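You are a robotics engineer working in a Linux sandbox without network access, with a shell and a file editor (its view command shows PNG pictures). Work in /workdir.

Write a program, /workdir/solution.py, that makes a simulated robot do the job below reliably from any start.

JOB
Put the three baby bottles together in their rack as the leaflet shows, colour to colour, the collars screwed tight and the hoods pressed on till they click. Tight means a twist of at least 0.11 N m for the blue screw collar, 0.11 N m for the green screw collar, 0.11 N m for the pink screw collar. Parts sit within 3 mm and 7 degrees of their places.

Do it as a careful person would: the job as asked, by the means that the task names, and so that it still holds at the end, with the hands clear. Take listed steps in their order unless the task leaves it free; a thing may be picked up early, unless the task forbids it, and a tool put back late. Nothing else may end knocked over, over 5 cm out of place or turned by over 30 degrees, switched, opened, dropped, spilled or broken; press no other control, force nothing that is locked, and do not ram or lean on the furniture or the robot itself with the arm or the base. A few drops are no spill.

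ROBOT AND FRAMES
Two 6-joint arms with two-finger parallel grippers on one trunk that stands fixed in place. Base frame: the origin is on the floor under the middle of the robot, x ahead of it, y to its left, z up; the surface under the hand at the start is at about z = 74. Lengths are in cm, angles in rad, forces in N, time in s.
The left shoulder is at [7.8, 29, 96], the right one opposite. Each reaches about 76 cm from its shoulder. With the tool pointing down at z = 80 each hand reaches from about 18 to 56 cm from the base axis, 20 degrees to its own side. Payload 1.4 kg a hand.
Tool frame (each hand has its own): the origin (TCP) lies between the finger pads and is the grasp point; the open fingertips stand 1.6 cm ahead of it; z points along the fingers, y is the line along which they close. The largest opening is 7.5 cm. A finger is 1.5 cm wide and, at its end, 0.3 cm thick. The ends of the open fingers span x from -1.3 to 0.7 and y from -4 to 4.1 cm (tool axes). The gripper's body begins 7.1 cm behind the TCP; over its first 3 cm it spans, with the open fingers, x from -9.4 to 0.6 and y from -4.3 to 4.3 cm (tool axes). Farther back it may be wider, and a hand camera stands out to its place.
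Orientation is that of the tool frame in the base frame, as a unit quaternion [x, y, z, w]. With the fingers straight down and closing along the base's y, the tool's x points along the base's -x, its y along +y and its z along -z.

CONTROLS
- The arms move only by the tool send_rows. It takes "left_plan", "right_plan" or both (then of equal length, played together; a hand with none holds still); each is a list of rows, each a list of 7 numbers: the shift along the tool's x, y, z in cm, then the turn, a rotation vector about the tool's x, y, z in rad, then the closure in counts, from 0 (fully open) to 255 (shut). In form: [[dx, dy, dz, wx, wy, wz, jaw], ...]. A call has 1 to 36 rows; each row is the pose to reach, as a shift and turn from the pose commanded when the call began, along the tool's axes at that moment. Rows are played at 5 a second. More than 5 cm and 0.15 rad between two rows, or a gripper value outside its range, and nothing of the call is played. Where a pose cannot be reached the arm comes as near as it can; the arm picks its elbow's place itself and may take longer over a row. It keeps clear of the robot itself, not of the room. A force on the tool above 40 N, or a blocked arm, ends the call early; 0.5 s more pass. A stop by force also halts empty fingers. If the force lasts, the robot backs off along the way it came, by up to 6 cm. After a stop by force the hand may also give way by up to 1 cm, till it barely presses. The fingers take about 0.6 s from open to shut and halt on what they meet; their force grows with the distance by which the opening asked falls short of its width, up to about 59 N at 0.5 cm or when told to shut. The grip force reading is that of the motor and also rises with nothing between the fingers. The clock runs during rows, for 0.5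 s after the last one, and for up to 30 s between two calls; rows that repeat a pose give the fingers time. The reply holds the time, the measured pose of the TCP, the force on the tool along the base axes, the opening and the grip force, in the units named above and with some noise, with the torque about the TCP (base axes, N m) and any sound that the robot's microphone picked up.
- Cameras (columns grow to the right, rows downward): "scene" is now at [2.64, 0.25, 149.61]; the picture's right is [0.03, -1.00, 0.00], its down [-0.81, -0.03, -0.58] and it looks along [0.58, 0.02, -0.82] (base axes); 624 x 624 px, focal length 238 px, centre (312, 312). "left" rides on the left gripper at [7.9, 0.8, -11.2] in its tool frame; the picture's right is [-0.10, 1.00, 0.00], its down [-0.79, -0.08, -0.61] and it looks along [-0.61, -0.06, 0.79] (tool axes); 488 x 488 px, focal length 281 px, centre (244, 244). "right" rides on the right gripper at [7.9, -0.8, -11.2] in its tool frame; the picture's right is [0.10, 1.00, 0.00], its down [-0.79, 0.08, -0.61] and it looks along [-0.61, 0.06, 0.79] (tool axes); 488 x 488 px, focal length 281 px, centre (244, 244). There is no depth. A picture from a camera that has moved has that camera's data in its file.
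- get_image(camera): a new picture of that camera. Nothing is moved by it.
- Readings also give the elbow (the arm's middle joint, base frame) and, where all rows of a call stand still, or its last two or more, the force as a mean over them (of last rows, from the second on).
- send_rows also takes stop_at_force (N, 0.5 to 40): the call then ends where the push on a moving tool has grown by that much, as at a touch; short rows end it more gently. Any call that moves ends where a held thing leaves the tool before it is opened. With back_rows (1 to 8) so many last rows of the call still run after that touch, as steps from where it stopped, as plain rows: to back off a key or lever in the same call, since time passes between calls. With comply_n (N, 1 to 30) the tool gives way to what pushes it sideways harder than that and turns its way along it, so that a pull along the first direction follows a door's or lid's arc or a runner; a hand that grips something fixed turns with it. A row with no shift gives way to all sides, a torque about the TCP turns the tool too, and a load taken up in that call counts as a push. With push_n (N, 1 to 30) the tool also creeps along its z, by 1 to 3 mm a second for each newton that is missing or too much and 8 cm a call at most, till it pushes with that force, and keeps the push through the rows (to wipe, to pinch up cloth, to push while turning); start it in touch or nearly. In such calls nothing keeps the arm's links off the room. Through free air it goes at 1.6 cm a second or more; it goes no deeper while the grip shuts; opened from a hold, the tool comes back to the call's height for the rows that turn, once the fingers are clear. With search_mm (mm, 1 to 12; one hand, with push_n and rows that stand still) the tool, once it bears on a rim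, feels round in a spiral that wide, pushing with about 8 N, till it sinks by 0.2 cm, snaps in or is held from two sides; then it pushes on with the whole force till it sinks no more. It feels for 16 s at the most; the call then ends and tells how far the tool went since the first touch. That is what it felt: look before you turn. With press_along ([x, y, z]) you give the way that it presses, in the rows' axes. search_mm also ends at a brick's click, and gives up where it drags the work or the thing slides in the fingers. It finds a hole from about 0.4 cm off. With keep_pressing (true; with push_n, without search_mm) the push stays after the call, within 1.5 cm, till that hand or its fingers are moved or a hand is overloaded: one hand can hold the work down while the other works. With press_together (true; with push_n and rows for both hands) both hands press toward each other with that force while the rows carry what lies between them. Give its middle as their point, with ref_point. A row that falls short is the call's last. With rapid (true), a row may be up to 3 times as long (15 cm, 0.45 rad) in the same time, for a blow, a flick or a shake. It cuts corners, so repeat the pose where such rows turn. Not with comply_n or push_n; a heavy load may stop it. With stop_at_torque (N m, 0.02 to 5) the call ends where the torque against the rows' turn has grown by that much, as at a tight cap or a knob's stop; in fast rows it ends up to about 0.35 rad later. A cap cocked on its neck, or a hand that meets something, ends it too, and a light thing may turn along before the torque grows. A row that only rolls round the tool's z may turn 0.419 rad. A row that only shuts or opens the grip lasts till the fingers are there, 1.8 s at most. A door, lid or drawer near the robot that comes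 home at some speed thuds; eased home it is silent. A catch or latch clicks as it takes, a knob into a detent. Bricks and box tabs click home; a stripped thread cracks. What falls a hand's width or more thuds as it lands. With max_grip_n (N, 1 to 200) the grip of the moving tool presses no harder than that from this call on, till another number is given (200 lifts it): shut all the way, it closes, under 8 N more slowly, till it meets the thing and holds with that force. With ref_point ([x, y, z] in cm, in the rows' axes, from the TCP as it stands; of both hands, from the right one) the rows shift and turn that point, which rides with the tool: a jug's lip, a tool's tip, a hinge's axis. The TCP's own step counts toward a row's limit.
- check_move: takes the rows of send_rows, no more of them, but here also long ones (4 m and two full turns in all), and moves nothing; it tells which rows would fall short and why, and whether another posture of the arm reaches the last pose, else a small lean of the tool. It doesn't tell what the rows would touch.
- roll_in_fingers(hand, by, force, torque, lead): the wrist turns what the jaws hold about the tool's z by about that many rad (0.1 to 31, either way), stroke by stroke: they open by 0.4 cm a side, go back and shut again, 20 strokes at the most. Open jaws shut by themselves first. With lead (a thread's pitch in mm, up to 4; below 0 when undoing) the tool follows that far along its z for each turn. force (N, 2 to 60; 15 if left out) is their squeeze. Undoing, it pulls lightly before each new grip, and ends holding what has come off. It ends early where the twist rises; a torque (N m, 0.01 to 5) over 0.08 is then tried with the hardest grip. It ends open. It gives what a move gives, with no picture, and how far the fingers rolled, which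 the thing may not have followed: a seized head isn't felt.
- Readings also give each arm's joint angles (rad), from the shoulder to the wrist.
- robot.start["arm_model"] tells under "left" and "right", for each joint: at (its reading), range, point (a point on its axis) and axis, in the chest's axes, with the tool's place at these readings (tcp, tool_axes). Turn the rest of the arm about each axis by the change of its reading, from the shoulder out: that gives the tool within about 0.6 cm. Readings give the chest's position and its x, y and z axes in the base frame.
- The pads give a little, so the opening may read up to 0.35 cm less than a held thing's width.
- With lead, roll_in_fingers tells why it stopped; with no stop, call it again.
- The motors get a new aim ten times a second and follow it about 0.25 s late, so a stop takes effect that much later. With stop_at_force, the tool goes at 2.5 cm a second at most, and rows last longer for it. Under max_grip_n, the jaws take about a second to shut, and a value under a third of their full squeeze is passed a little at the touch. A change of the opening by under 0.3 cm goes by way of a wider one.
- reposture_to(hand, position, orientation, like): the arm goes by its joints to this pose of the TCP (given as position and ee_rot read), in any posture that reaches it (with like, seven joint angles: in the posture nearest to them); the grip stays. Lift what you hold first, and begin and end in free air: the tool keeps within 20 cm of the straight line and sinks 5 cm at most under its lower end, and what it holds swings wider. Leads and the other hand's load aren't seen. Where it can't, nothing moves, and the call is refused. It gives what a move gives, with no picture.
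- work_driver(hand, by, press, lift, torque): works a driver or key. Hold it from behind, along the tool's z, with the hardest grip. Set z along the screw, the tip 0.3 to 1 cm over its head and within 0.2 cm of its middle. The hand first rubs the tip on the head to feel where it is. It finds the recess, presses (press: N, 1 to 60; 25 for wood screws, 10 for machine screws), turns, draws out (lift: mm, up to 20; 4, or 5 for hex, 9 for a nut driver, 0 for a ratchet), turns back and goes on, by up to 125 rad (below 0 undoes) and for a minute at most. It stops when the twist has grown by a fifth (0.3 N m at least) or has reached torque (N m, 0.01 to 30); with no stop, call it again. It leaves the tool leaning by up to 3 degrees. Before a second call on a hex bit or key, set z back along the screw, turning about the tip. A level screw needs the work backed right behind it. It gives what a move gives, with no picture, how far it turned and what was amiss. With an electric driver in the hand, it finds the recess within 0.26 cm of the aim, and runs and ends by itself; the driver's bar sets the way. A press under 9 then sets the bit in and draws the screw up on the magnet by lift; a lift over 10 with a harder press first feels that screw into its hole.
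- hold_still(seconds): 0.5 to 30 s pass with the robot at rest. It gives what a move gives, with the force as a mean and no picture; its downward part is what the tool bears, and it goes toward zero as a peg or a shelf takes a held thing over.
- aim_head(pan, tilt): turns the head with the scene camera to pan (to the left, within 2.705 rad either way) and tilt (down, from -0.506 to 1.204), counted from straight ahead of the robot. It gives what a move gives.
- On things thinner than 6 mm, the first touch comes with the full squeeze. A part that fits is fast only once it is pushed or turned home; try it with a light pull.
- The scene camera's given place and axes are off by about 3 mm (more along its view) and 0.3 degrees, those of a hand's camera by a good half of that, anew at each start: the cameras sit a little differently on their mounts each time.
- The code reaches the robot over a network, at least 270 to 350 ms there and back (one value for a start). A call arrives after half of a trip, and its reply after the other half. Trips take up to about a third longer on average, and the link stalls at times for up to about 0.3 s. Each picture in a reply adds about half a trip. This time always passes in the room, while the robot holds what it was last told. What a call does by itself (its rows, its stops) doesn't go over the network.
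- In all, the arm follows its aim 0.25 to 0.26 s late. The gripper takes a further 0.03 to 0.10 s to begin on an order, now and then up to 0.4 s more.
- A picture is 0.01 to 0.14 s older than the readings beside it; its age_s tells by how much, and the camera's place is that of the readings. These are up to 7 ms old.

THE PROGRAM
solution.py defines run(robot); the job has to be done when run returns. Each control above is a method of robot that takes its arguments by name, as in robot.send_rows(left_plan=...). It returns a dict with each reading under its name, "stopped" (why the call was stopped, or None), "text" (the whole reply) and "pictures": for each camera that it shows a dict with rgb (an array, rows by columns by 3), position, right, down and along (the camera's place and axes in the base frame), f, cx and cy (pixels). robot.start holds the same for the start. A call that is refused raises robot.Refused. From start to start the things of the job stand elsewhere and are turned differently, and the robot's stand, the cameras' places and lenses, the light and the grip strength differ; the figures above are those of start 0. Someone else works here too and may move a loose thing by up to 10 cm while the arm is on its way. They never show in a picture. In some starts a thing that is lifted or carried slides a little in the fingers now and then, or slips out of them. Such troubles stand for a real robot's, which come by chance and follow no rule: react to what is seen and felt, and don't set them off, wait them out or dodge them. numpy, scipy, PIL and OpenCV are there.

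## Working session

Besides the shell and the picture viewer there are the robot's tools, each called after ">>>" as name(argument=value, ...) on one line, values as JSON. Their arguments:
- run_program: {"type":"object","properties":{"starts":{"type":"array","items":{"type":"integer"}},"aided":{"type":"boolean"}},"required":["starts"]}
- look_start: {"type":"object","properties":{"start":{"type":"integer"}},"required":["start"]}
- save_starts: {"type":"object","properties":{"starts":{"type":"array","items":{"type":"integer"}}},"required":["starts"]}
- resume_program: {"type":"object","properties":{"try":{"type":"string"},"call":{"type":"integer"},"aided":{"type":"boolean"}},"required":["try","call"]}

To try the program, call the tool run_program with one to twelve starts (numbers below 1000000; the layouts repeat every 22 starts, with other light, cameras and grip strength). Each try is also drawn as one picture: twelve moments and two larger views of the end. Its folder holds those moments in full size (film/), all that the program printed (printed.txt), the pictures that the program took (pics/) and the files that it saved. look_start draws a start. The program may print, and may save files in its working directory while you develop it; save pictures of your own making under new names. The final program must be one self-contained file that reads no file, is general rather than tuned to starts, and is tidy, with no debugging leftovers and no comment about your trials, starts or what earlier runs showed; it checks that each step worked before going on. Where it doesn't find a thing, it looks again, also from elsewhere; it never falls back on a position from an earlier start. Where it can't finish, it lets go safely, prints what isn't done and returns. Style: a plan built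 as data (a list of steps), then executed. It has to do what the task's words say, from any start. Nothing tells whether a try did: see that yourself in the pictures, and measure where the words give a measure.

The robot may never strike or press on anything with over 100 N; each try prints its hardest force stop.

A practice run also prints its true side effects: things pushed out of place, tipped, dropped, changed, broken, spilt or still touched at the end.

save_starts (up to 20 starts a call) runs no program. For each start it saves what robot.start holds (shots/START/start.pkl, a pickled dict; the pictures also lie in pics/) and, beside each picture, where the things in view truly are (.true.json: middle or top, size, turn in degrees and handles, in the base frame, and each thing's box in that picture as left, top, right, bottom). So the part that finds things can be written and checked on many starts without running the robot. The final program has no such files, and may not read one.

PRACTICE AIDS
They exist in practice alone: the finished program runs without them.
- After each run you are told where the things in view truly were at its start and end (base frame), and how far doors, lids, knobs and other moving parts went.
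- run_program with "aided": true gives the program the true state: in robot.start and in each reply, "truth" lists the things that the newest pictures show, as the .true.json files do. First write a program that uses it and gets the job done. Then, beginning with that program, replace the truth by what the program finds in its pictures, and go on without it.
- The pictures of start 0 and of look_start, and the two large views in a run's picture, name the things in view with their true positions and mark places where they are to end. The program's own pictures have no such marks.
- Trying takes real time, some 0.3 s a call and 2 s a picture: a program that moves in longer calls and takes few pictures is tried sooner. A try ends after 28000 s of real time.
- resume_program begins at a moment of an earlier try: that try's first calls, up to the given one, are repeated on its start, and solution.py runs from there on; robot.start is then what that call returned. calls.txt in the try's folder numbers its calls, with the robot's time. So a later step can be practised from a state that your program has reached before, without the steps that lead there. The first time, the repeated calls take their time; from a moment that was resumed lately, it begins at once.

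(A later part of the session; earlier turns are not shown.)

```bash
cd /workdir && ls runs | tail -15 && wc -l src/* && cat src/80_job*
```

```text
038_start18
039_start2
040_start24
041_start24
042_start40
042_start44
042_start46
042_start49
042_start51
042_start52
042_start59
042_start61
042_start64
042_start77
042_start85
   168 src/10_geometry.py
   204 src/20_shapes.py
   196 src/30_view.py
   125 src/40_fit.py
   180 src/45_find.py
   246 src/50_arm.py
   232 src/60_world.py
   235 src/70_planner.py
   468 src/80_job.py
    47 src/90_run.py
  2101 total
# ---------------------------------------------------------------------------
# The skills: finding, picking, putting, screwing and pressing, each with its check.
# ---------------------------------------------------------------------------

PARTS = Counter([(kind, colour if kind in ("bottle", "collar", "hood") else None)
                 for kind in ("collar", "hood", "insert", "bottle", "teat", "tube") for colour in COLOURS])

# What each part rests on, and how high above the foot of that.
SEATS = {"tube": ("bottle", 2.0), "insert": ("tube", 8.07), "teat": ("tube", 7.97), "collar": ("bottle", 9.3), "hood": ("collar", 1.95)}
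THREAD_DEPTH = 0.65

# Rounds of pictures by either hand: a point (from the rack, toward the hand's own side), distance, lean and side.
ROUNDS = [
    [(-7, 10, 40, 0, 0), (-8, 42, 40, 0, 0), (20, 40, 40, 10, 0), (8, 22, 38, 20, 0), (0, 10, 42, 50, 25)],
    [(-14, 22, 30, -10, 0), (-10, 50, 30, 0, -30), (12, 48, 30, 20, -30), (22, 34, 30, 40, 30), (10, 8, 30, 35, 0)],
]
CLOSE_LOOKS = [(34, 5, 0), (30, 30, 35), (30, 30, -35)]

# The rim that a part has to pass: its height over the seat, the leeway there, and the height below which the part is in.
Rim = namedtuple("Rim", "height leeway passed")
RIMS = {"bottle": Rim(2.0, 0.3, 1.62), "tube": Rim(2.2, 0.5, 2.7), "insert": Rim(0.85, 0.16, 0.45),
        "teat": Rim(1.8, 0.2, 0.45), "collar": Rim(1.8, 0.25, 0.35), "hood": Rim(0.7, 0.2, 0.42)}
DIPS, WRIGGLE_PRESS = 8, 2

# How far from a shoulder the squat parts can be gripped, and how they are dragged from farther away.
FARTHEST = {"collar": 69.0, "hood": 69.5}
FINGERTIP = np.array([0, 0, 1.6])
DRAG, DRAG_PRESS = 6.0, 3

# Spreads of a pose (cm and rad) after what may have happened to it.
SURVEYED = np.array([0.45, 0.45, 0.12, 0.07, 0.07, 0.07])
NUDGED = np.array([0.25, 0.25, 0.05, 0.04, 0.04, 0.05])
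LET_GO = np.array([0.14, 0.14, 0.2, 0.015, 0.015, 0.001])
COCKED = np.array([0.3, 0.3, 0.5, 0.2, 0.2, 0.001])
SEATED = np.array([0.1, 0.1, 0.02, 0.004, 0.004, 0.001])
PINCHED = np.array([0.12, 0.1, 0.12, 0.035, 0.025, 0.035])
CARRIED = np.array([0.02, 0.015, 0.02, 0.005, 0.005, 0.005])
SLID = np.array([0.4, 0.1, 0.4, 0.06, 0.17, 0.06])

GRIPS = {"bottle": 40, "tube": 22, "insert": 35, "teat": 35, "collar": 40, "hood": 35}
SCREW_GRIP, SCREW_PRESS, TIGHT_TWIST = 45, 16, 0.25
HOOD_PRESSES = (8, 14, 20, 26)


def change(a, b, height):
    """How far the point at this height on the axis lies apart in two poses, and how far the axes are turned."""
    return norm(pos(a @ shift(0, 0, height)) - pos(b @ shift(0, 0, height))), angle_between(a[:3, 2], b[:3, 2])


class Job:
    def __init__(self, robot):
        self.robot, self.world = robot, World(robot)
        self.stacks = {colour: {} for colour in COLOURS}
        self.last_seen = None

    # Finding.

    def survey(self):
        world = self.world
        for arm in world.arms:
            world.park(arm)
        for pan, tilt in ((0, 1.0), (0.25, 0.85), (-0.25, 0.85)):
            self.robot.aim_head(pan=pan, tilt=tilt)
            view = world.view()
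            if world.furnish(view):
                return self.search([view])
        raise Trouble("the rack is not to be seen")

    def loose(self):
        return [thing for thing in self.world.things if thing.kind in SHAPES and not thing.seated and not thing.holder]

    def missing(self):
        return PARTS - Counter((thing.kind, thing.colour) for thing in self.world.things)

    def search(self, views):
        """Look for the parts that are missing or turn out to have moved: first where one was last seen, then all over the table."""
        world, rack = self.world, pos(self.world.rack.local)
        tours = [[(arm, rack + [x, y * arm.side, 0], far, lean, turn * arm.side) for arm in world.arms for x, y, far, lean, turn in looks]
                 for looks in ROUNDS]
        if self.last_seen is not None:
            spot = self.last_seen * [1, 1, 0] + TABLE * UP
            tours.insert(0, [(world.nearer_arm(spot), spot, *look) for look in CLOSE_LOOKS])
        self.last_seen = None
        for tour in tours:
            expected, found = Counter(), Counter()
            for arm, *look in tour:
                world.park(arm.partner)
                if fit := world.peer(arm, *look):
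                    views = views[-15:] + [fit.view]
                    expected.update(fit.count)
                    found.update({thing: count * fit.support[thing] for thing, count in fit.count.items()})
            for thing in self.loose():
                if expected[thing] > 25 and found[thing] < 0.4 * expected[thing]:
                    world.things.remove(thing)
            finder = Finder(views, world.furniture, world.things, world.spots(0.6))
            for (kind, colour), count in self.missing().items():
                for thing in finder.find(kind, colour, count, 0.36 if tour is tours[-1] else 0.42):
                    world.add(thing, world.leeway(thing, SURVEYED))
            if not self.missing():
                return

    def forget(self, thing, trouble):
        self.last_seen = thing.middle()
        if thing.holder:
            thing.holder.held = None
        self.world.things.remove(thing)
        raise Trouble(f"the {thing} {trouble}")

    def seek(self, thing, view, radius, least):
        """Move a thing to a clearly better match within radius, if there is one. Returns the score where it then lies."""
        steps = np.arange(-radius, radius + 0.1, 0.5)
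        finder = Finder([view], self.world.furniture, [other for other in self.world.things if other is not thing and not other.holder],
                        thing.middle() + grid(steps, steps, [0]))
        for match in finder.find(thing.kind, thing.colour, 1, max(least, finder.score(thing, [view]) + 0.02)):
            apart, turned = change(thing.local, match.local, thing.shape.height / 2)
            if apart > 0.8 or (turned < rad(150) and (apart > 0.4 or turned > rad(10))):
                thing.local = match.local
                self.world.estimate.reset(thing, thing.scatter(self.world.leeway(thing, NUDGED)))
            finder.known.remove(match)
        return finder.score(thing, [view])

    def confirm(self, arm, thing):
        """Look at a loose part from close by: do it and its neighbours lie as expected?"""
        world = self.world
        before = {other: other.local for other in self.loose()}
        fit = world.look(arm, thing, world.leeway(thing, NUDGED), either_way=True)
        if fit.support[thing] < 0.85 and self.seek(thing, fit.view, 2, 0.36) < 0.33 and self.seek(thing, fit.view, 13, 0.45) < 0.33:
            self.forget(thing, "is not where it was")
        for other in before:
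            if other is not thing and fit.count[other] > 20 and fit.support[other] < 0.35:
                self.seek(other, fit.view, 13, 0.5)
        apart, turned = change(before[thing], thing.local, thing.shape.height / 2)
        return apart < 1 and turned < rad(10) and all(norm(pos(pose) - pos(other.local)) < 2 for other, pose in before.items())

    # Taking a part to its seat.

    def seat_of(self, kind, colour):
        if kind == "bottle":
            return shift(pos(self.world.rack.local @ shift(0, (1 - COLOURS.index(colour)) * RING_PITCH, PLATE.height)))
        under, height = SEATS[kind]
        stack = self.stacks[colour]
        top = [part for part in stack.values() if part.kind != kind][-1]
        return shift(*(stack[under].middle() + top.middle())[:2] / 2, stack[under].local[2, 3] + height)

    def sits(self, thing, colour, above=0.4):
        """Whether a part stands on its seat, or at most so far above it."""
        miss = thing.point(thing.shape.ball[0]) - pos(self.seat_of(thing.kind, colour)) - thing.shape.ball[0] * UP
        return norm(miss[:2]) < 0.7 and -0.8 < miss[2] < above and angle_between(thing.pose()[:3, 2], UP) < rad(8 + 2 * above)

    def planner(self, thing, colour):
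        return Planner(self.world, thing, self.seat_of(thing.kind, colour), list(self.stacks[colour].values()))

    def part_for(self, kind, colour):
        """The part that goes to this seat; like parts are shared out so that their ways are easy."""
        def candidates():
            return [thing for thing in self.world.things if thing.kind == kind and thing.colour in (None, colour) and not thing.seated]

        if not candidates() or self.last_seen is not None:
            self.search([])
        things = candidates()
        if not things:
            raise Trouble(f"no {kind} was found for the {colour} bottle")
        if len(things) == 1:
            return things[0]
        seats = [colour] + [other for other in COLOURS if other != colour and kind not in self.stacks[other] and SEATS[kind][0] in self.stacks[other]]
        costs = [[min(self.planner(thing, seat).cheapest()[0], 15) for thing in things] for seat in seats[:len(things)]]
        return things[linear_sum_assignment(np.multiply(costs, [[1.1]] + [[1]] * (len(costs) - 1)))[1][0]]

    def seat(self, kind, colour):
        thing = self.part_for(kind, colour)
        for _ in range(14):
            if not thing.holder and norm((thing.middle() - self.world.nearer_arm(thing.middle()).base)[:2]) > FARTHEST.get(kind, np.inf):
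                self.draw_near(thing)
                continue
            leg = self.planner(thing, colour).first_leg()
            if not thing.holder:
                self.pick(thing, leg)
            elif not leg.final:
                self.set_down(thing, leg)
            elif self.set_in(thing, leg, colour):
                self.stacks[colour][kind] = thing
                return
        raise Trouble(f"the {thing} does not get to its seat")

    def put_aside(self, thing):
        for _ in range(6):
            leg = Planner(self.world, thing).first_leg()
            if not thing.holder:
                self.pick(thing, leg)
            elif self.set_down(thing, leg):
                return
        raise Trouble(f"the {thing} does not get to a free spot")

    def secure(self, kind, colour):
        """Move the parts that could roll over the table's edge farther in, before anything stirs them."""
        for thing in list(self.world.things):
            ball = inv(self.world.rack.local) @ thing.pose() @ shift(0, 0, thing.shape.ball[0]) if thing.kind == kind else None
            if thing.kind == kind and ball[0, 3] < FRONT_EDGE + 2.5 and abs(ball[2, 2]) < 0.8:
                self.put_aside(thing)

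    def draw_near(self, thing):
        """Drag a part toward the robot with shut fingertips that bear on the far side of its top."""
        world, arm = self.world, self.world.nearer_arm(thing.middle())
        out = unit((thing.middle() - arm.base) * [1, 1, 0])

        def goal(choice, back=0, height=0):
            beyond, lean, spin, roll = choice.T
            top = np.r_[thing.middle()[:2], apply(thing.pose(), thing.shape.rims)[:, 2].max() + 0.3 + height]
            return (shift(top + np.multiply.outer(beyond - back, out)) @ rot(2, np.arctan2(out[1], out[0]) + spin)
                    @ rot(1, np.pi - lean) @ rot(2, roll) @ shift(-FINGERTIP))

        def choose(rolls):
            choices = grid(np.arange(0.5, 2.65, 0.15), rad(np.arange(50, 82, 3)), rad(np.arange(-8, 9, 4)), rolls)
            q, margin = arm.solve(np.array([goal(choices), goal(choices, DRAG), goal(choices, 0, 2.5), goal(choices, 1, 3.5)]))
            able = margin.min(0) > 0.03
            if not able.any():
                raise Trouble(f"the {thing} is out of reach")
            return choices[able][(hindrance(world, arm, q[:, able], 0, [thing]) + choices[able, :2] @ [-2, 3]).argmin()]

        choice = choose(rad([-90, 90]))
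        world.park(arm.partner)
        world.travel(arm, goal(choice, 1, 3.5), 0)
        if not self.confirm(arm, thing):
            return
        choice = choose(choice[3:])
        arm.follow(arm.straight(goal(choice, 0, 1.5)))
        arm.settle(goal(choice, 0, 1.5), 0.25, 0.6, 2)
        world.look(arm, thing, world.leeway(thing, 0.2 * NUDGED))
        arm.dip(FINGERTIP, [1.5, 2.0])
        arm.sweep(arm.solve(np.array([goal(choice, back) for back in np.linspace(0, DRAG, 13)]))[0], DRAG_PRESS)
        arm.relax()
        arm.withdraw(4 * UP)
        thing.local = shift(-0.7 * DRAG * out) @ thing.local
        world.look(arm, thing, world.leeway(thing, np.r_[2, 2, NUDGED[2:]]))
        self.confirm(arm, thing)

    def spread_for(self, arm, tools, width, ignore):
        """An opening that leaves the fingers room both to the part and to its neighbours."""
        q = arm.solve(np.array(tools)[:, None])[0]
        return min(np.minimum(OPEN, opening(width) + np.array([0, 0.35, 0.7])),
                   key=lambda spread: hindrance(self.world, arm, q, spread, ignore)[0] + 2 * crowding((spread - width) / 2))

    def pick(self, thing, leg):
        world, arm = self.world, leg.arm

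        def goal(back=np.inf):
            tool = thing.pose() @ leg.grip
            way = approach(tool, apply(thing.pose(), thing.shape.rims))
            return shift(way * min(1, back / norm(way))) @ tool

        world.park(arm.partner)
        world.travel(arm, goal(), self.spread_for(arm, [goal(0), goal(1.5), goal(3)], leg.width, [thing]))
        if not self.confirm(arm, thing):
            return
        arm.follow(arm.straight(goal(1.2)))
        before = thing.local
        if world.look(arm, thing, world.leeway(thing, 0.2 * NUDGED)).support[thing] < 0.3 or change(before, thing.local, leg.grip[2, 3])[0] > 0.8:
            return arm.withdraw(pos(goal()) - pos(arm.tool()))
        arm.follow(arm.straight(goal(0), 0.5), free=False)
        arm.settle(goal(0), 0.15, 0.12, 2, free=False)
        arm.close(GRIPS[thing.kind])
        if not max(0.3, leg.width - 0.8) < arm.width < leg.width + 0.5:
            arm.open(opening(max(leg.width, arm.width)))
            arm.withdraw(pos(goal()) - pos(arm.tool()))
            raise Trouble(f"the fingers missed the {thing}")
        world.attach(arm, thing, PINCHED)
        arm.doubt = leg.doubt
        arm.withdraw(LIFT * UP)
        self.check_hold(arm, fresh=True)

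    def check_hold(self, arm, before=None, fresh=False):
        """See that the part is still between the fingers, and how it sits there; whether that is as before."""
        thing = arm.held
        before = thing.local if before is None else before
        for _ in range(2):
            support = self.world.look(arm, thing, CARRIED, (SLID, 2.5 * SLID), either_way=fresh).support[thing]
            if arm.width < max(0.3, 0.45 * arm.gripped):
                self.forget(thing, "slipped out of the fingers")
            if support > 0.4:
                apart, turned = change(before, thing.local, thing.shape.height / 2)
                return apart < 0.5 and turned < rad(7)
        raise Trouble(f"the {thing} cannot be made out in the fingers")

    def release(self, arm, pose, spread):
        """Let go of a part that will come to rest at pose, and lift the hand clear of it."""
        thing = arm.held
        arm.open(self.spread_for(arm, [arm.tool()], arm.width + 0.1, [other for other in self.world.things if other.seated and
                                                                      norm((other.middle() - thing.middle())[:2]) < 2]))
        self.world.detach(arm, pose, spread)
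        arm.withdraw((apply(pose, thing.shape.rims)[:, 2].max() + 3.2 - arm.tool()[2, 3]) * UP)

    def set_down(self, thing, leg):
        world, arm = self.world, leg.arm
        world.travel(arm, shift(LIFT * UP) @ leg.target @ inv(thing.local))
        if self.check_hold(arm):
            arm.follow(arm.straight(shift(leg.fall * UP) @ leg.target @ inv(thing.local), 0.7), free=False)
            self.release(arm, leg.rest, world.leeway(Thing(thing.kind, leg.rest), NUDGED))
        return not thing.holder

    def set_in(self, thing, leg, colour):
        """Lower a part into its seat and let go; whether it then sits there."""
        world, arm, planned = self.world, leg.arm, thing.local
        first, *others = STATIONS[thing.kind]

        def goal(back, height):
            return over_seat(self.seat_of(thing.kind, colour) @ leg.target @ inv(thing.local), back, height)

        world.travel(arm, goal(*first))
        arm.work = thing
        for station in others:
            if not self.check_hold(arm, planned):
                return False
            arm.follow(arm.straight(goal(*station), 1.5))
        if not self.enter(thing, leg, colour, goal):
            arm.withdraw(first[1] * UP)
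            if self.check_hold(arm, planned):
                raise Trouble(f"the {thing} does not go into its seat")
            return False
        self.release(arm, self.seat_of(thing.kind, colour), LET_GO)
        return self.check_seat(arm, thing, colour)

    def check_seat(self, arm, thing, colour):
        """See that a part has stayed in its seat, in case of doubt from two more sides."""
        world, seat = self.world, self.seat_of(thing.kind, colour)
        for turn in (None, 30, -30):
            if turn:
                thing.local = seat
                world.estimate.reset(thing, thing.scatter(LET_GO))
                world.peer(arm, thing.middle(), 20, 45, turn)
            support = world.look(arm, thing, 0 * LET_GO, (COCKED, 2 * COCKED)).support[thing]
            if thing.clicked or (support > 0.3 and self.sits(thing, colour)):
                self.fasten(thing, seat[2, 3])
                return True
        if support <= 0.3:
            self.forget(thing, "did not stay in its seat")
        return False

    def enter(self, thing, leg, colour, goal):
        """Dip a part where the opening is likeliest, wriggle it while that gets it deeper, and begin anew after a miss; whether it went in."""
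        arm, rim, hover, planned = leg.arm, RIMS[thing.kind], STATIONS[thing.kind][-1][1], thing.local
        sight = unit(arm.tool()[:2, :3] @ [-0.61, 0, 0.79])
        spots = grid(*[np.linspace(-1, 1, 35)] * 2)
        odds = (1 + (spots @ sight / 0.4) ** 2 + (spots @ (sight[::-1] * [1, -1]) / 0.2) ** 2) ** -3
        takes = np.exp(-(norm(spots - spots[:, None]) / rim.leeway) ** 2)

        def offset():
            return thing.point(0) - pos(self.seat_of(thing.kind, colour))

        self.check_hold(arm)
        for _ in range(DIPS):
            aim, (way, turn) = np.r_[spots[(takes @ odds).argmax()], 0], arm.arc(pos(thing.local))
            for _ in range(2):
                before = offset()
                arm.settle(shift(aim + way * (hover - rim.height)) @ goal(0, rim.height), 0.45 * rim.leeway, 0.35, 5, pos(thing.local), way)
                if norm(offset() - before) < 0.6:
                    break
                self.check_hold(arm)
            tried, lowest = offset() - way * (offset()[2] - rim.height), max(leg.fall, rim.height - 0.8) - 0.2
            arm.dip(pos(thing.local), offset()[2] - np.linspace(rim.height + 0.15, lowest, 3 if rim.height - lowest > 0.7 else 2))
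            height = np.inf
            while True:
                steady = self.check_hold(arm, planned)
                if thing.clicked or self.sits(thing, colour, max(rim.passed, leg.fall + 0.25)):
                    if steady and offset()[2] > leg.fall + 0.4:
                        arm.follow(arm.straight(shift(tried * [1, 1, 0]) @ goal(0, leg.fall + 0.1), 0.5), free=False)
                    return True
                if not steady:
                    return False
                if offset()[2] > height - 0.25 or norm(offset()[:2]) > 0.8:
                    break
                height = offset()[2]
                arm.wriggle(shift(aim if height > rim.height - 0.3 else 0 * aim) @ goal(0, max(height - 1.2, leg.fall)), WRIGGLE_PRESS)
            odds *= 1 - 0.8 * takes[norm(spots - tried[:2]).argmin()]
            arm.follow(arm.q + np.outer([0.6, 1], turn) * (hover - offset()[2]), rest=0)
        return False

    def fasten(self, thing, height):
        thing.local, thing.seated = shift(*thing.point(thing.shape.ball[0])[:2], height), True
        self.world.estimate.reset(thing, thing.scatter(SEATED))

    # Working on a seated part.

    def stance_at(self, colour, kind, grips, width, spans):
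        """The easiest of these grips on a seated part, with an arm and a run of spins that turns clockwise."""
        world, stack, choices = self.world, self.stacks[colour], []
        for arm in world.arms:
            for grip in grips:
                q, costs = effort(arm, shift(pos(stack[kind].local) + np.outer([0, 5], UP))[:, None] @ rot(2, SPINS) @ grip)
                costs += hindrance(world, arm, q, width, list(stack.values()))
                for span in spans:
                    runs = np.arange(len(SPINS))[:, None] - np.arange(span)
                    worth = costs[runs].max(1) + costs[runs].mean(1) + 100 / span
                    choices.append((worth.min(), arm, grip, runs[worth.argmin()] * SPINS[1]))
        cost, arm, grip, spins = min(choices, key=lambda choice: choice[0])
        if np.isinf(cost):
            raise Trouble(f"no hand gets at the {colour} {kind}")
        world.park(arm.partner)
        return arm, grip, spins

    def screw(self, kind, colour):
        """Turn the collar stroke by stroke, pressing so that the bottle stays put, till it is down and twice resists."""
        world, collar, spread = self.world, self.stacks[colour][kind], 6.8
        arm, grip, spins = self.stance_at(colour, kind, pinch_pose(1.45, 0.7, rad(np.arange(0, 49, 8))), spread, (10, 13, 16, 19, 22))

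        def goal(spin, height=0):
            return shift(pos(collar.local) + height * UP) @ rot(2, spin) @ grip

        world.travel(arm, goal(spins[0], 5), spread)
        world.look(arm)
        arm.follow(arm.straight(goal(spins[0])))
        firm, home = 0, self.seat_of(kind, colour)[2, 3] - THREAD_DEPTH
        for _ in range(int(2 * np.pi * 4.5 / (spins[0] - spins[-1]))):
            world.look(arm, collar, [0.03, 0.03, 0.15, 0.005, 0.005, 0])
            if firm >= 2 and collar.local[2, 3] < home + 0.05 + 0.1 * min(firm, 5):
                self.fasten(collar, home)
                return arm.withdraw(7 * UP)
            arm.settle(goal(spins[0]), 0.15, 0.25, 2)
            arm.close(SCREW_GRIP)
            if abs(arm.width - 2 * collar.shape.radius) > 0.6:
                raise Trouble(f"the fingers missed the {collar}")
            arm.sweep(arm.solve(goal(spins))[0], SCREW_PRESS)
            firm = firm + 1 if arm.torque[2] > TIGHT_TWIST else 0
            arm.relax()
            arm.open(spread)
            arm.follow(arm.solve(goal(spins[::-1]))[0])
        raise Trouble(f"the {collar} does not come tight")

    def press(self, kind, colour):
        """Push on the top of the hood with shut fingertips, harder and harder, till it clicks."""
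        world, hood = self.world, self.stacks[colour][kind]
        if hood.clicked:
            return
        grips = pinch_pose(hood.shape.height, 1.6, rad(np.arange(0, 49, 8))) @ shift(-0.5, 0, 0)
        arm, grip, (spin,) = self.stance_at(colour, kind, grips, 0, (1,))

        def goal(height):
            return shift(pos(hood.local) + height * UP) @ rot(2, spin) @ grip

        world.travel(arm, goal(4), 0)
        arm.work = hood
        world.look(arm)
        arm.follow(arm.straight(goal(1.3)))
        arm.settle(goal(1.3), 0.15, 0.3, 2)
        arm.follow(arm.straight(goal(0), 0.4), free=False)
        q, last = arm.solve(goal(-0.2))[0], 0
        for force in HOOD_PRESSES:
            if not hood.clicked:
                arm.follow([q] * 4, np.outer(np.linspace(last, force, 5)[1:], arm.load(q, -UP)), free=False)
                last = force
        arm.withdraw(4 * UP)
        if not hood.clicked:
            raise Trouble(f"the {hood} does not click home")

    def free_hands(self):
        """After trouble: set down what is still held, open the fingers and lift the hands off the work."""
        for arm in self.world.arms:
            if arm.held:
                arm.close(GRIPS[arm.held.kind])
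                self.check_hold(arm)
                self.put_aside(arm.held)
            elif arm.tool()[2, 3] < TABLE + 20:
                if arm.jaw == 255:
                    arm.open(opening(arm.width))
                arm.withdraw(5 * UP)

    def finish(self):
        for arm in self.world.arms:
            self.world.park(arm)
```

```bash
cd /workdir && cat src/70_planner.py src/90_run.py
```

```text
# ---------------------------------------------------------------------------
# Choosing how to take a part to its seat: at once, or by way of free spots where it is gripped anew.
# ---------------------------------------------------------------------------

# Where a part may be pinched: a height on its axis, how far ahead of the TCP that point lies, the width there and a cost.
PINCHES = {
    "bottle": [(6.4, 0.3, 5.1, 0), (9.3, 0.7, 4.2, 0.6), (2.5, 0.3, 5.08, 1.5)],
    "tube": [(7.8, 0.5, 4.02, 0), (7.8, 1.0, 4.02, 0.6), (4.2, 0.9, 0.82, 1.5), (4.2, 1.3, 0.82, 2.5), (2.4, 1.2, 0.82, 3)],
    "insert": [(1.75, 1.05, 2.22, 0), (1.9, 1.3, 2.22, 1.5), (1.1, 1.05, 2.22, 0.3), (-0.05, 1.05, 1.8, 1.5)],
    "teat": [(1.7, 0.8, 3.14, 0), (2.2, 1.2, 3.14, 1.5), (4.1, 1.2, 1.15, 3)],
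    "collar": [(1.45, 0.7, 5.06, 0), (0.8, 0.7, 5.06, 0.5), (2.0, 1.3, 5.06, 2), (2.6, 1.6, 4.28, 4)],
    "hood": [(2.4, 0.4, 4.93, 0), (3.3, 1.3, 4.85, 2), (3.3, 1.9, 4.8, 4)],
}
LEANS = rad(np.sort(np.r_[np.arange(-174, 181, 6), 57, 63]))
SPINS = rad(np.arange(0, 360, 7.5))
PAD = np.array([p for p in grid(np.linspace(-5.5, 0.7, 63), [0], np.linspace(-3.5, 1.6, 35)) if p[0] > 0.92 * p[2] - 2.28])

# Where the hand halts and looks on the way to a seat (back from it, above it), and from how high a part may be let fall into it.
STATIONS = {
    "bottle": [(0, 5.0), (0, 2.9)],
    "tube": [(6, 10.5), (0, 9.6), (0, 3.6)],
    "insert": [(0, 3.6), (0, 1.7)],
    "teat": [(0, 4.4), (0, 2.5)],
    "collar": [(0, 7.5), (0, 2.5)],
    "hood": [(0, 6.4), (0, 1.6)],
}
FALLS = {"bottle": 0, "tube": 2.2, "insert": 0.3, "teat": 0.3, "collar": 0, "hood": 0}
RELAY_COST, TOUCHING, SPARE, LIFT = 3.0, 0.12, 1.2, 4.0

Leg = namedtuple("Leg", "arm grip width doubt target rest fall final")


def crowding(gaps):
    return np.where(gaps < TOUCHING, np.inf, 3 * np.maximum(1.2 - gaps, 0) ** 2)


def opening(width):
    return np.minimum(OPEN, width + SPARE)


def pinch_pose(height, ahead, lean):
    return shift(0, 0, height) @ rot(1, np.pi - lean) @ shift(0, 0, -ahead)


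def approach(tools, points):
    """The shifts by which each tool pose is drawn back, between its own z and straight up, till it is clear of the points."""
    x, z = tools[..., :3, 0], tools[..., :3, 2]
    way = unit(x * x[..., 2:] + z * (z[..., 2:] - 1))
    return way * (3.5 + (way @ points.T).max(-1) - (way * pos(tools)).sum(-1))[..., None]


def over_seat(tools, back, height):
    return shift(height * UP - back * unit(tools[..., :3, 2] * [1, 1, 0])) @ tools


def effort(arm, tools):
    """Postures for a stack of rows of tool poses, and what each column of them costs, obstacles aside."""
    q, margin = arm.solve(tools)
    margin, tilt = margin.min(0), np.arccos(-tools[0, :, 2, 2].clip(-1, 1))
    cost = 60 * np.maximum(0.25 - margin, 0) ** 2 + 0.5 * tilt ** 2 + 0.1 * (q[0, :, 4:] ** 2).sum(1) + 4 * tools[0, :, 2, 1] ** 2
    cost += 4 * np.maximum(1.1 - q[0, :, 2], 0) ** 2
    return q, np.where(margin > 0.04, cost, np.inf)


def hindrance(world, arm, q, width, ignore):
    """What the obstacles add to the cost of each column of postures."""
    gaps = world.clearances(arm, q.reshape(-1, 6), width, ignore=ignore).reshape(q.shape[:2] + (-1,)).min(0)
    return crowding(gaps[:, 1:]).sum(1) + np.where(gaps[:, 0] < TOUCHING, np.inf, 0)


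class Holds:
    """The ways to pinch a part, each the tool's pose on it but for a spin about its axis; a held part's own comes last."""

    def __init__(self, thing, slapdash=False):
        shape, count = thing.shape, len(LEANS)
        height, ahead, self.widths, self.costs = np.repeat(PINCHES[thing.kind], count, 0).T
        self.poses = pinch_pose(height, ahead, np.resize(LEANS, len(height)))
        misfit = abs(2 * shape.breadth(apply(self.poses, PAD)).max(1) - self.widths)
        body = (shape.distance(apply(self.poses, HAND_SPHERES[:, :3])) - HAND_SPHERES[:, 3]).min(1)
        self.costs = np.where((misfit < 0.16) & (body > 0.6), self.costs, np.inf)
        if thing.holder:
            thing.local = thing.local @ rot(2, -np.arctan2(thing.local[1, 0], thing.local[1, 1]))
            self.own = len(self.poses) + abs(LEANS).argmin()
            self.poses = np.vstack([self.poses, shift(shape.middle) @ rot(1, LEANS) @ shift(-shape.middle) @ inv(thing.local)])
            self.widths = np.r_[self.widths, np.full(count, thing.holder.width + 0.1)]
            self.costs = np.r_[self.costs, np.where(LEANS == 0, thing.holder.doubt, np.inf)]
        # A squat part may be set down somewhat tilted; the tool then stands as for a neighbouring lean.
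        index = np.arange(len(self.poses))[:, None]
        most = 7 if slapdash else 3 if shape.height < 6 else 1
        steps = np.arange(-most, most + 1)
        self.tilted = index - index % count + (index + steps) % count
        self.tilt_costs = 0.2 * steps ** 2


class Site:
    """A pose that a part has or might be given, and what each hold costs there: first a bound, then in full."""

    def __init__(self, planner, pose, toll=np.inf, falls=None):
        self.planner, self.pose, self.toll, self.falls = planner, pose, toll, falls
        self.points = apply(pose, planner.thing.shape.rims[::3])
        holds, world = planner.holds, planner.world
        tools = pose @ rot(2, SPINS) @ holds.poses[:, None]
        self.bounds = np.full((2,) + tools.shape[:2], np.inf)
        useful = np.isfinite(holds.costs[holds.tilted]).any(1) if falls is None else np.isfinite(holds.costs + falls)
        hold, spin = np.nonzero(useful[:, None] & (tools[..., 2, 2] < 0.25) & (abs(tools[..., 2, 1]) < 0.8))
        for k, arm in enumerate(world.arms):
            poses = self.stages(tools[hold, spin], hold)[[0, -1]]
            spread = np.outer(opening(holds.widths[hold]) / 2, np.sign(arm.extremes[:, 1]) * (arm.extremes[:, 2] > 0))
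            tips = apply(poses[0], arm.extremes[:, :3] + spread[..., None] * [0, 1, 0])
            gap = (tips[..., 2] - arm.extremes[:, 3] - floor_under(tips, world.furniture)).min(1)
            able = (gap > TOUCHING) & (backward(arm.base, poses[0])[1] > -0.2)
            if able.any():
                self.bounds[k, hold[able], spin[able]] = effort(arm, poses[:, able])[1] + crowding(gap[able] + 0.3)
        if falls is not None:
            self.bounds += (holds.costs + falls)[:, None]
        self.costs, self.spins = self.bounds.min(2), {}
        self.price_putting()

    def stages(self, tools, hold):
        """The tool's poses on the way in and out, the lowest first."""
        if self.falls is None:
            back = approach(tools, self.points)
            return shift(np.array([0 * back, 0.2 * back, 0.5 * back, LIFT * UP + 0 * back, back])) @ tools
        heights = [(0, self.falls[hold, None]), (0, 1.5 + self.falls[hold, None])] + STATIONS[self.planner.thing.kind][::-1]
        return np.array([over_seat(tools, back, height) for back, height in heights])

    def price_putting(self):
        holds = self.planner.holds
        self.put_costs = self.toll + (self.costs if self.falls is not None else (self.costs[:, holds.tilted] + holds.tilt_costs).min(2))

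    def examine(self, k, hold):
        """The full cost of one hold by one arm."""
        if (k, hold) not in self.spins:
            planner, spins = self.planner, np.flatnonzero(np.isfinite(self.bounds[k, hold]))
            arm, ignore = planner.world.arms[k], [planner.thing] + planner.stack * (self.falls is not None)
            q = arm.solve(self.stages(self.pose @ rot(2, SPINS[spins]) @ planner.holds.poses[hold], np.full(len(spins), hold)))[0]
            costs = self.bounds[k, hold, spins] + hindrance(planner.world, arm, q, opening(planner.holds.widths[hold]), ignore)
            self.costs[k, hold], self.spins[k, hold] = costs.min(), SPINS[spins[costs.argmin()]]
            self.price_putting()
        return self.costs[k, hold]


class Planner:
    """Finds the cheapest chain of grips that takes a thing to its seat on a stack or, given none, to any free spot."""

    def __init__(self, world, thing, seat=None, stack=()):
        self.world, self.thing, self.seat, self.stack, self.holds = world, thing, seat, list(stack), Holds(thing, seat is None and thing.holder)
        if not thing.holder:
            thing.local = along(pos(thing.local), thing.local[:3, 2])
        self.sites = [Site(self, thing.pose())] + ([] if seat is None else [Site(self, seat, 0, self.falls())])
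        if thing.holder:
            start, own = self.sites[0], (world.arms.index(thing.holder), self.holds.own)
            start.costs[:] = np.inf
            start.costs[own] = start.spins[own] = 0

    def falls(self):
        """From how high each hold has to let the thing fall, so that the hand stays off the stack."""
        limit, holds = FALLS[self.thing.kind], self.holds
        fingers = apply(holds.poses @ shift(0, holds.widths / 2, 0), FINGER_POINTS)
        hand = np.concatenate([fingers, apply(holds.poses, self.world.arms[0].spheres[:, :3])], 1)
        radii = np.r_[np.zeros(len(FINGER_POINTS)), self.world.arms[0].spheres[:, 3] + 0.4]
        falls, clear = np.full(len(hand), np.inf), np.ones(len(hand), bool)
        for height in np.r_[np.arange(limit + 2, limit, -0.25), np.linspace(limit, 0, 1 + int(limit / 0.1))]:
            for other in self.stack:
                clear &= (other.distance(apply(shift(0, 0, height) @ self.seat, hand)) - radii).min(1) > TOUCHING
            falls[clear & (height <= limit)] = height
        return falls

    def add_relays(self):
        """For each way in which the thing could be laid down, add a few level spots with room round them."""
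        world, thing, shape = self.world, self.thing, self.thing.shape
        spots = world.spots(1.5, margin=-4)
        others = cKDTree(np.vstack([apply(other.pose() @ piece.offset, piece.shape.skin)[:, :2] for other in world.things
                                    if other is not thing for piece in other.pieces if isinstance(piece.shape, Lathe)]))
        wishes = np.vstack([pos(world.rack.local) + grid([-12], [0, 13, -13, 30, -30], [0]), pos(world.rack.local) + grid([4], [30, -30], [0]),
                            thing.middle()])
        stands = thing.pose()[2, 2] > 0.8 and thing.kind != "tube" and not thing.holder
        for tilt, odds in STANCES[thing.kind]:
            if (tilt == 180 and not (thing.holder and shape.height < 3)) or (tilt and stands):
                continue
            for heading in rad(np.arange(0, 360 if 0 < tilt < 180 else 1, 30)):
                attitude = rot(2, heading) @ rot(1, rad(tilt)) @ shift(-shape.middle)
                foot = spots[:, None] + apply(attitude, shape.skin[::1 + len(shape.skin) // 70]) * [1.15, 1.15, 0]
                level = np.flatnonzero(np.ptp(floor_under(foot, world.furniture), axis=1) == 0)
                room = np.minimum(others.query(foot[level, :, :2])[0], world.leaflet.distance(foot[level])).min(1)
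                worth = np.where(room > 1.5, np.minimum(room, 7), -np.inf) - 0.3 * norm(spots[level] - wishes[:, None])
                for best in set(worth.argmax(1)) if np.isfinite(worth).any() else ():
                    self.sites.append(Site(self, rested(shape, shift(spots[level[best]]) @ attitude, world.furniture), RELAY_COST + 50 * odds))

    def shortest(self):
        """The chain that is cheapest by what is known so far, as (site, arm, hold, next site) for each leg."""
        take, put = np.array([site.costs for site in self.sites]) + self.holds.costs, np.array([site.put_costs for site in self.sites])
        ends = np.arange(len(take)) > 0 if self.seat is None else np.arange(len(take)) == 1
        onward, rounds = np.where(ends, 0, np.inf), []
        for _ in range(4 if (~ends).sum() > 1 else 1):
            after = put + onward[:, None, None]
            rounds.append((take + after.min(0), after))
            onward = np.where(ends, 0, rounds[-1][0].min((1, 2)))
        site, chain = 0, []
        for total, after in rounds[::-1]:
            if not ends[site]:
                k, hold = np.unravel_index(total[site].argmin(), total[site].shape)
                chain.append((self.sites[site], k, hold, self.sites[site := after[:, k, hold].argmin()]))
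        return onward[0], chain

    def price(self, site, k, hold, goal):
        """The full cost of a leg, and the leg as it would be carried out."""
        holds, final = self.holds, goal.falls is not None
        tilt = len(holds.tilt_costs) // 2 if final else (goal.costs[k, holds.tilted[hold]] + holds.tilt_costs).argmin()
        last = holds.tilted[hold, tilt]
        cost = site.examine(k, hold) + holds.costs[hold] + goal.toll + goal.examine(k, last) + holds.tilt_costs[tilt]
        target = rot(2, goal.spins[k, last]) @ holds.poses[last] @ inv(holds.poses[hold])
        return cost, Leg(self.world.arms[k], rot(2, site.spins[k, hold]) @ holds.poses[hold], holds.widths[hold], holds.costs[hold],
                         target if final else rested(self.thing.shape, goal.pose @ target, self.world.furniture), goal.pose,
                         goal.falls[hold] if final else 0.05, final)

    def cheapest(self):
        """The cost and the legs of a chain that is as good as the best."""
        best = np.inf, []
        while True:
            bound, chain = self.shortest()
            if bound >= best[0] * 0.93 - 0.2:
                return best
            costs, legs = zip(*[self.price(*link) for link in chain])
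            if sum(costs) < best[0]:
                best = sum(costs), legs

    def first_leg(self):
        cost, legs = self.cheapest()
        if cost > 7:
            self.add_relays()
            cost, legs = self.cheapest()
        if not legs:
            raise Trouble(f"no grip takes the {self.thing} to {'a free spot' if self.seat is None else 'its seat'}")
        return legs[0]
# ---------------------------------------------------------------------------
# The plan, in the leaflet's order, and its execution.
# ---------------------------------------------------------------------------

Step = namedtuple("Step", "skill kind colour")
LAYERS = [("seat", "bottle"), ("seat", "tube"), ("seat", "insert"), ("seat", "teat"),
          ("seat", "collar"), ("screw", "collar"), ("seat", "hood"), ("press", "hood")]
PLAN = [Step("secure", "tube", None)] + [Step(skill, kind, colour) for skill, kind in LAYERS for colour in COLOURS]
ATTEMPTS = 6


def attempt(job, skill, *arguments):
    """Carry out one skill; returns what went wrong, or None."""
    try:
        getattr(job, skill)(*arguments)
    except (Trouble, job.robot.Refused) as trouble:
        return trouble


def execute(job, plan):
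    """Work through the plan; a step that fails twice is put off till the end of its layer. Returns the steps not done."""
    waiting, failures, undone = list(plan), Counter(), []
    while waiting:
        step = waiting.pop(0)
        if any(other.colour == step.colour for other in undone):
            undone.append(step)
        elif trouble := attempt(job, *step):
            print(f"{step.skill} {step.kind} ({step.colour}): {trouble}")
            failures[step] += 1
            if attempt(job, "free_hands"):
                attempt(job, "free_hands")
            if failures[step] == ATTEMPTS:
                undone.append(step)
            else:
                waiting.insert(0 if failures[step] % 2 else sum(other[:2] == step[:2] for other in waiting), step)
    return undone


def run(robot):
    job = Job(robot)
    trouble = attempt(job, "survey")
    if trouble:
        print(f"survey: {trouble}")
    undone = execute(job, PLAN) if job.world.furniture else PLAN
    attempt(job, "finish")
    for step in undone:
        print(f"not done: {step.skill} {step.kind} ({step.colour})")
```

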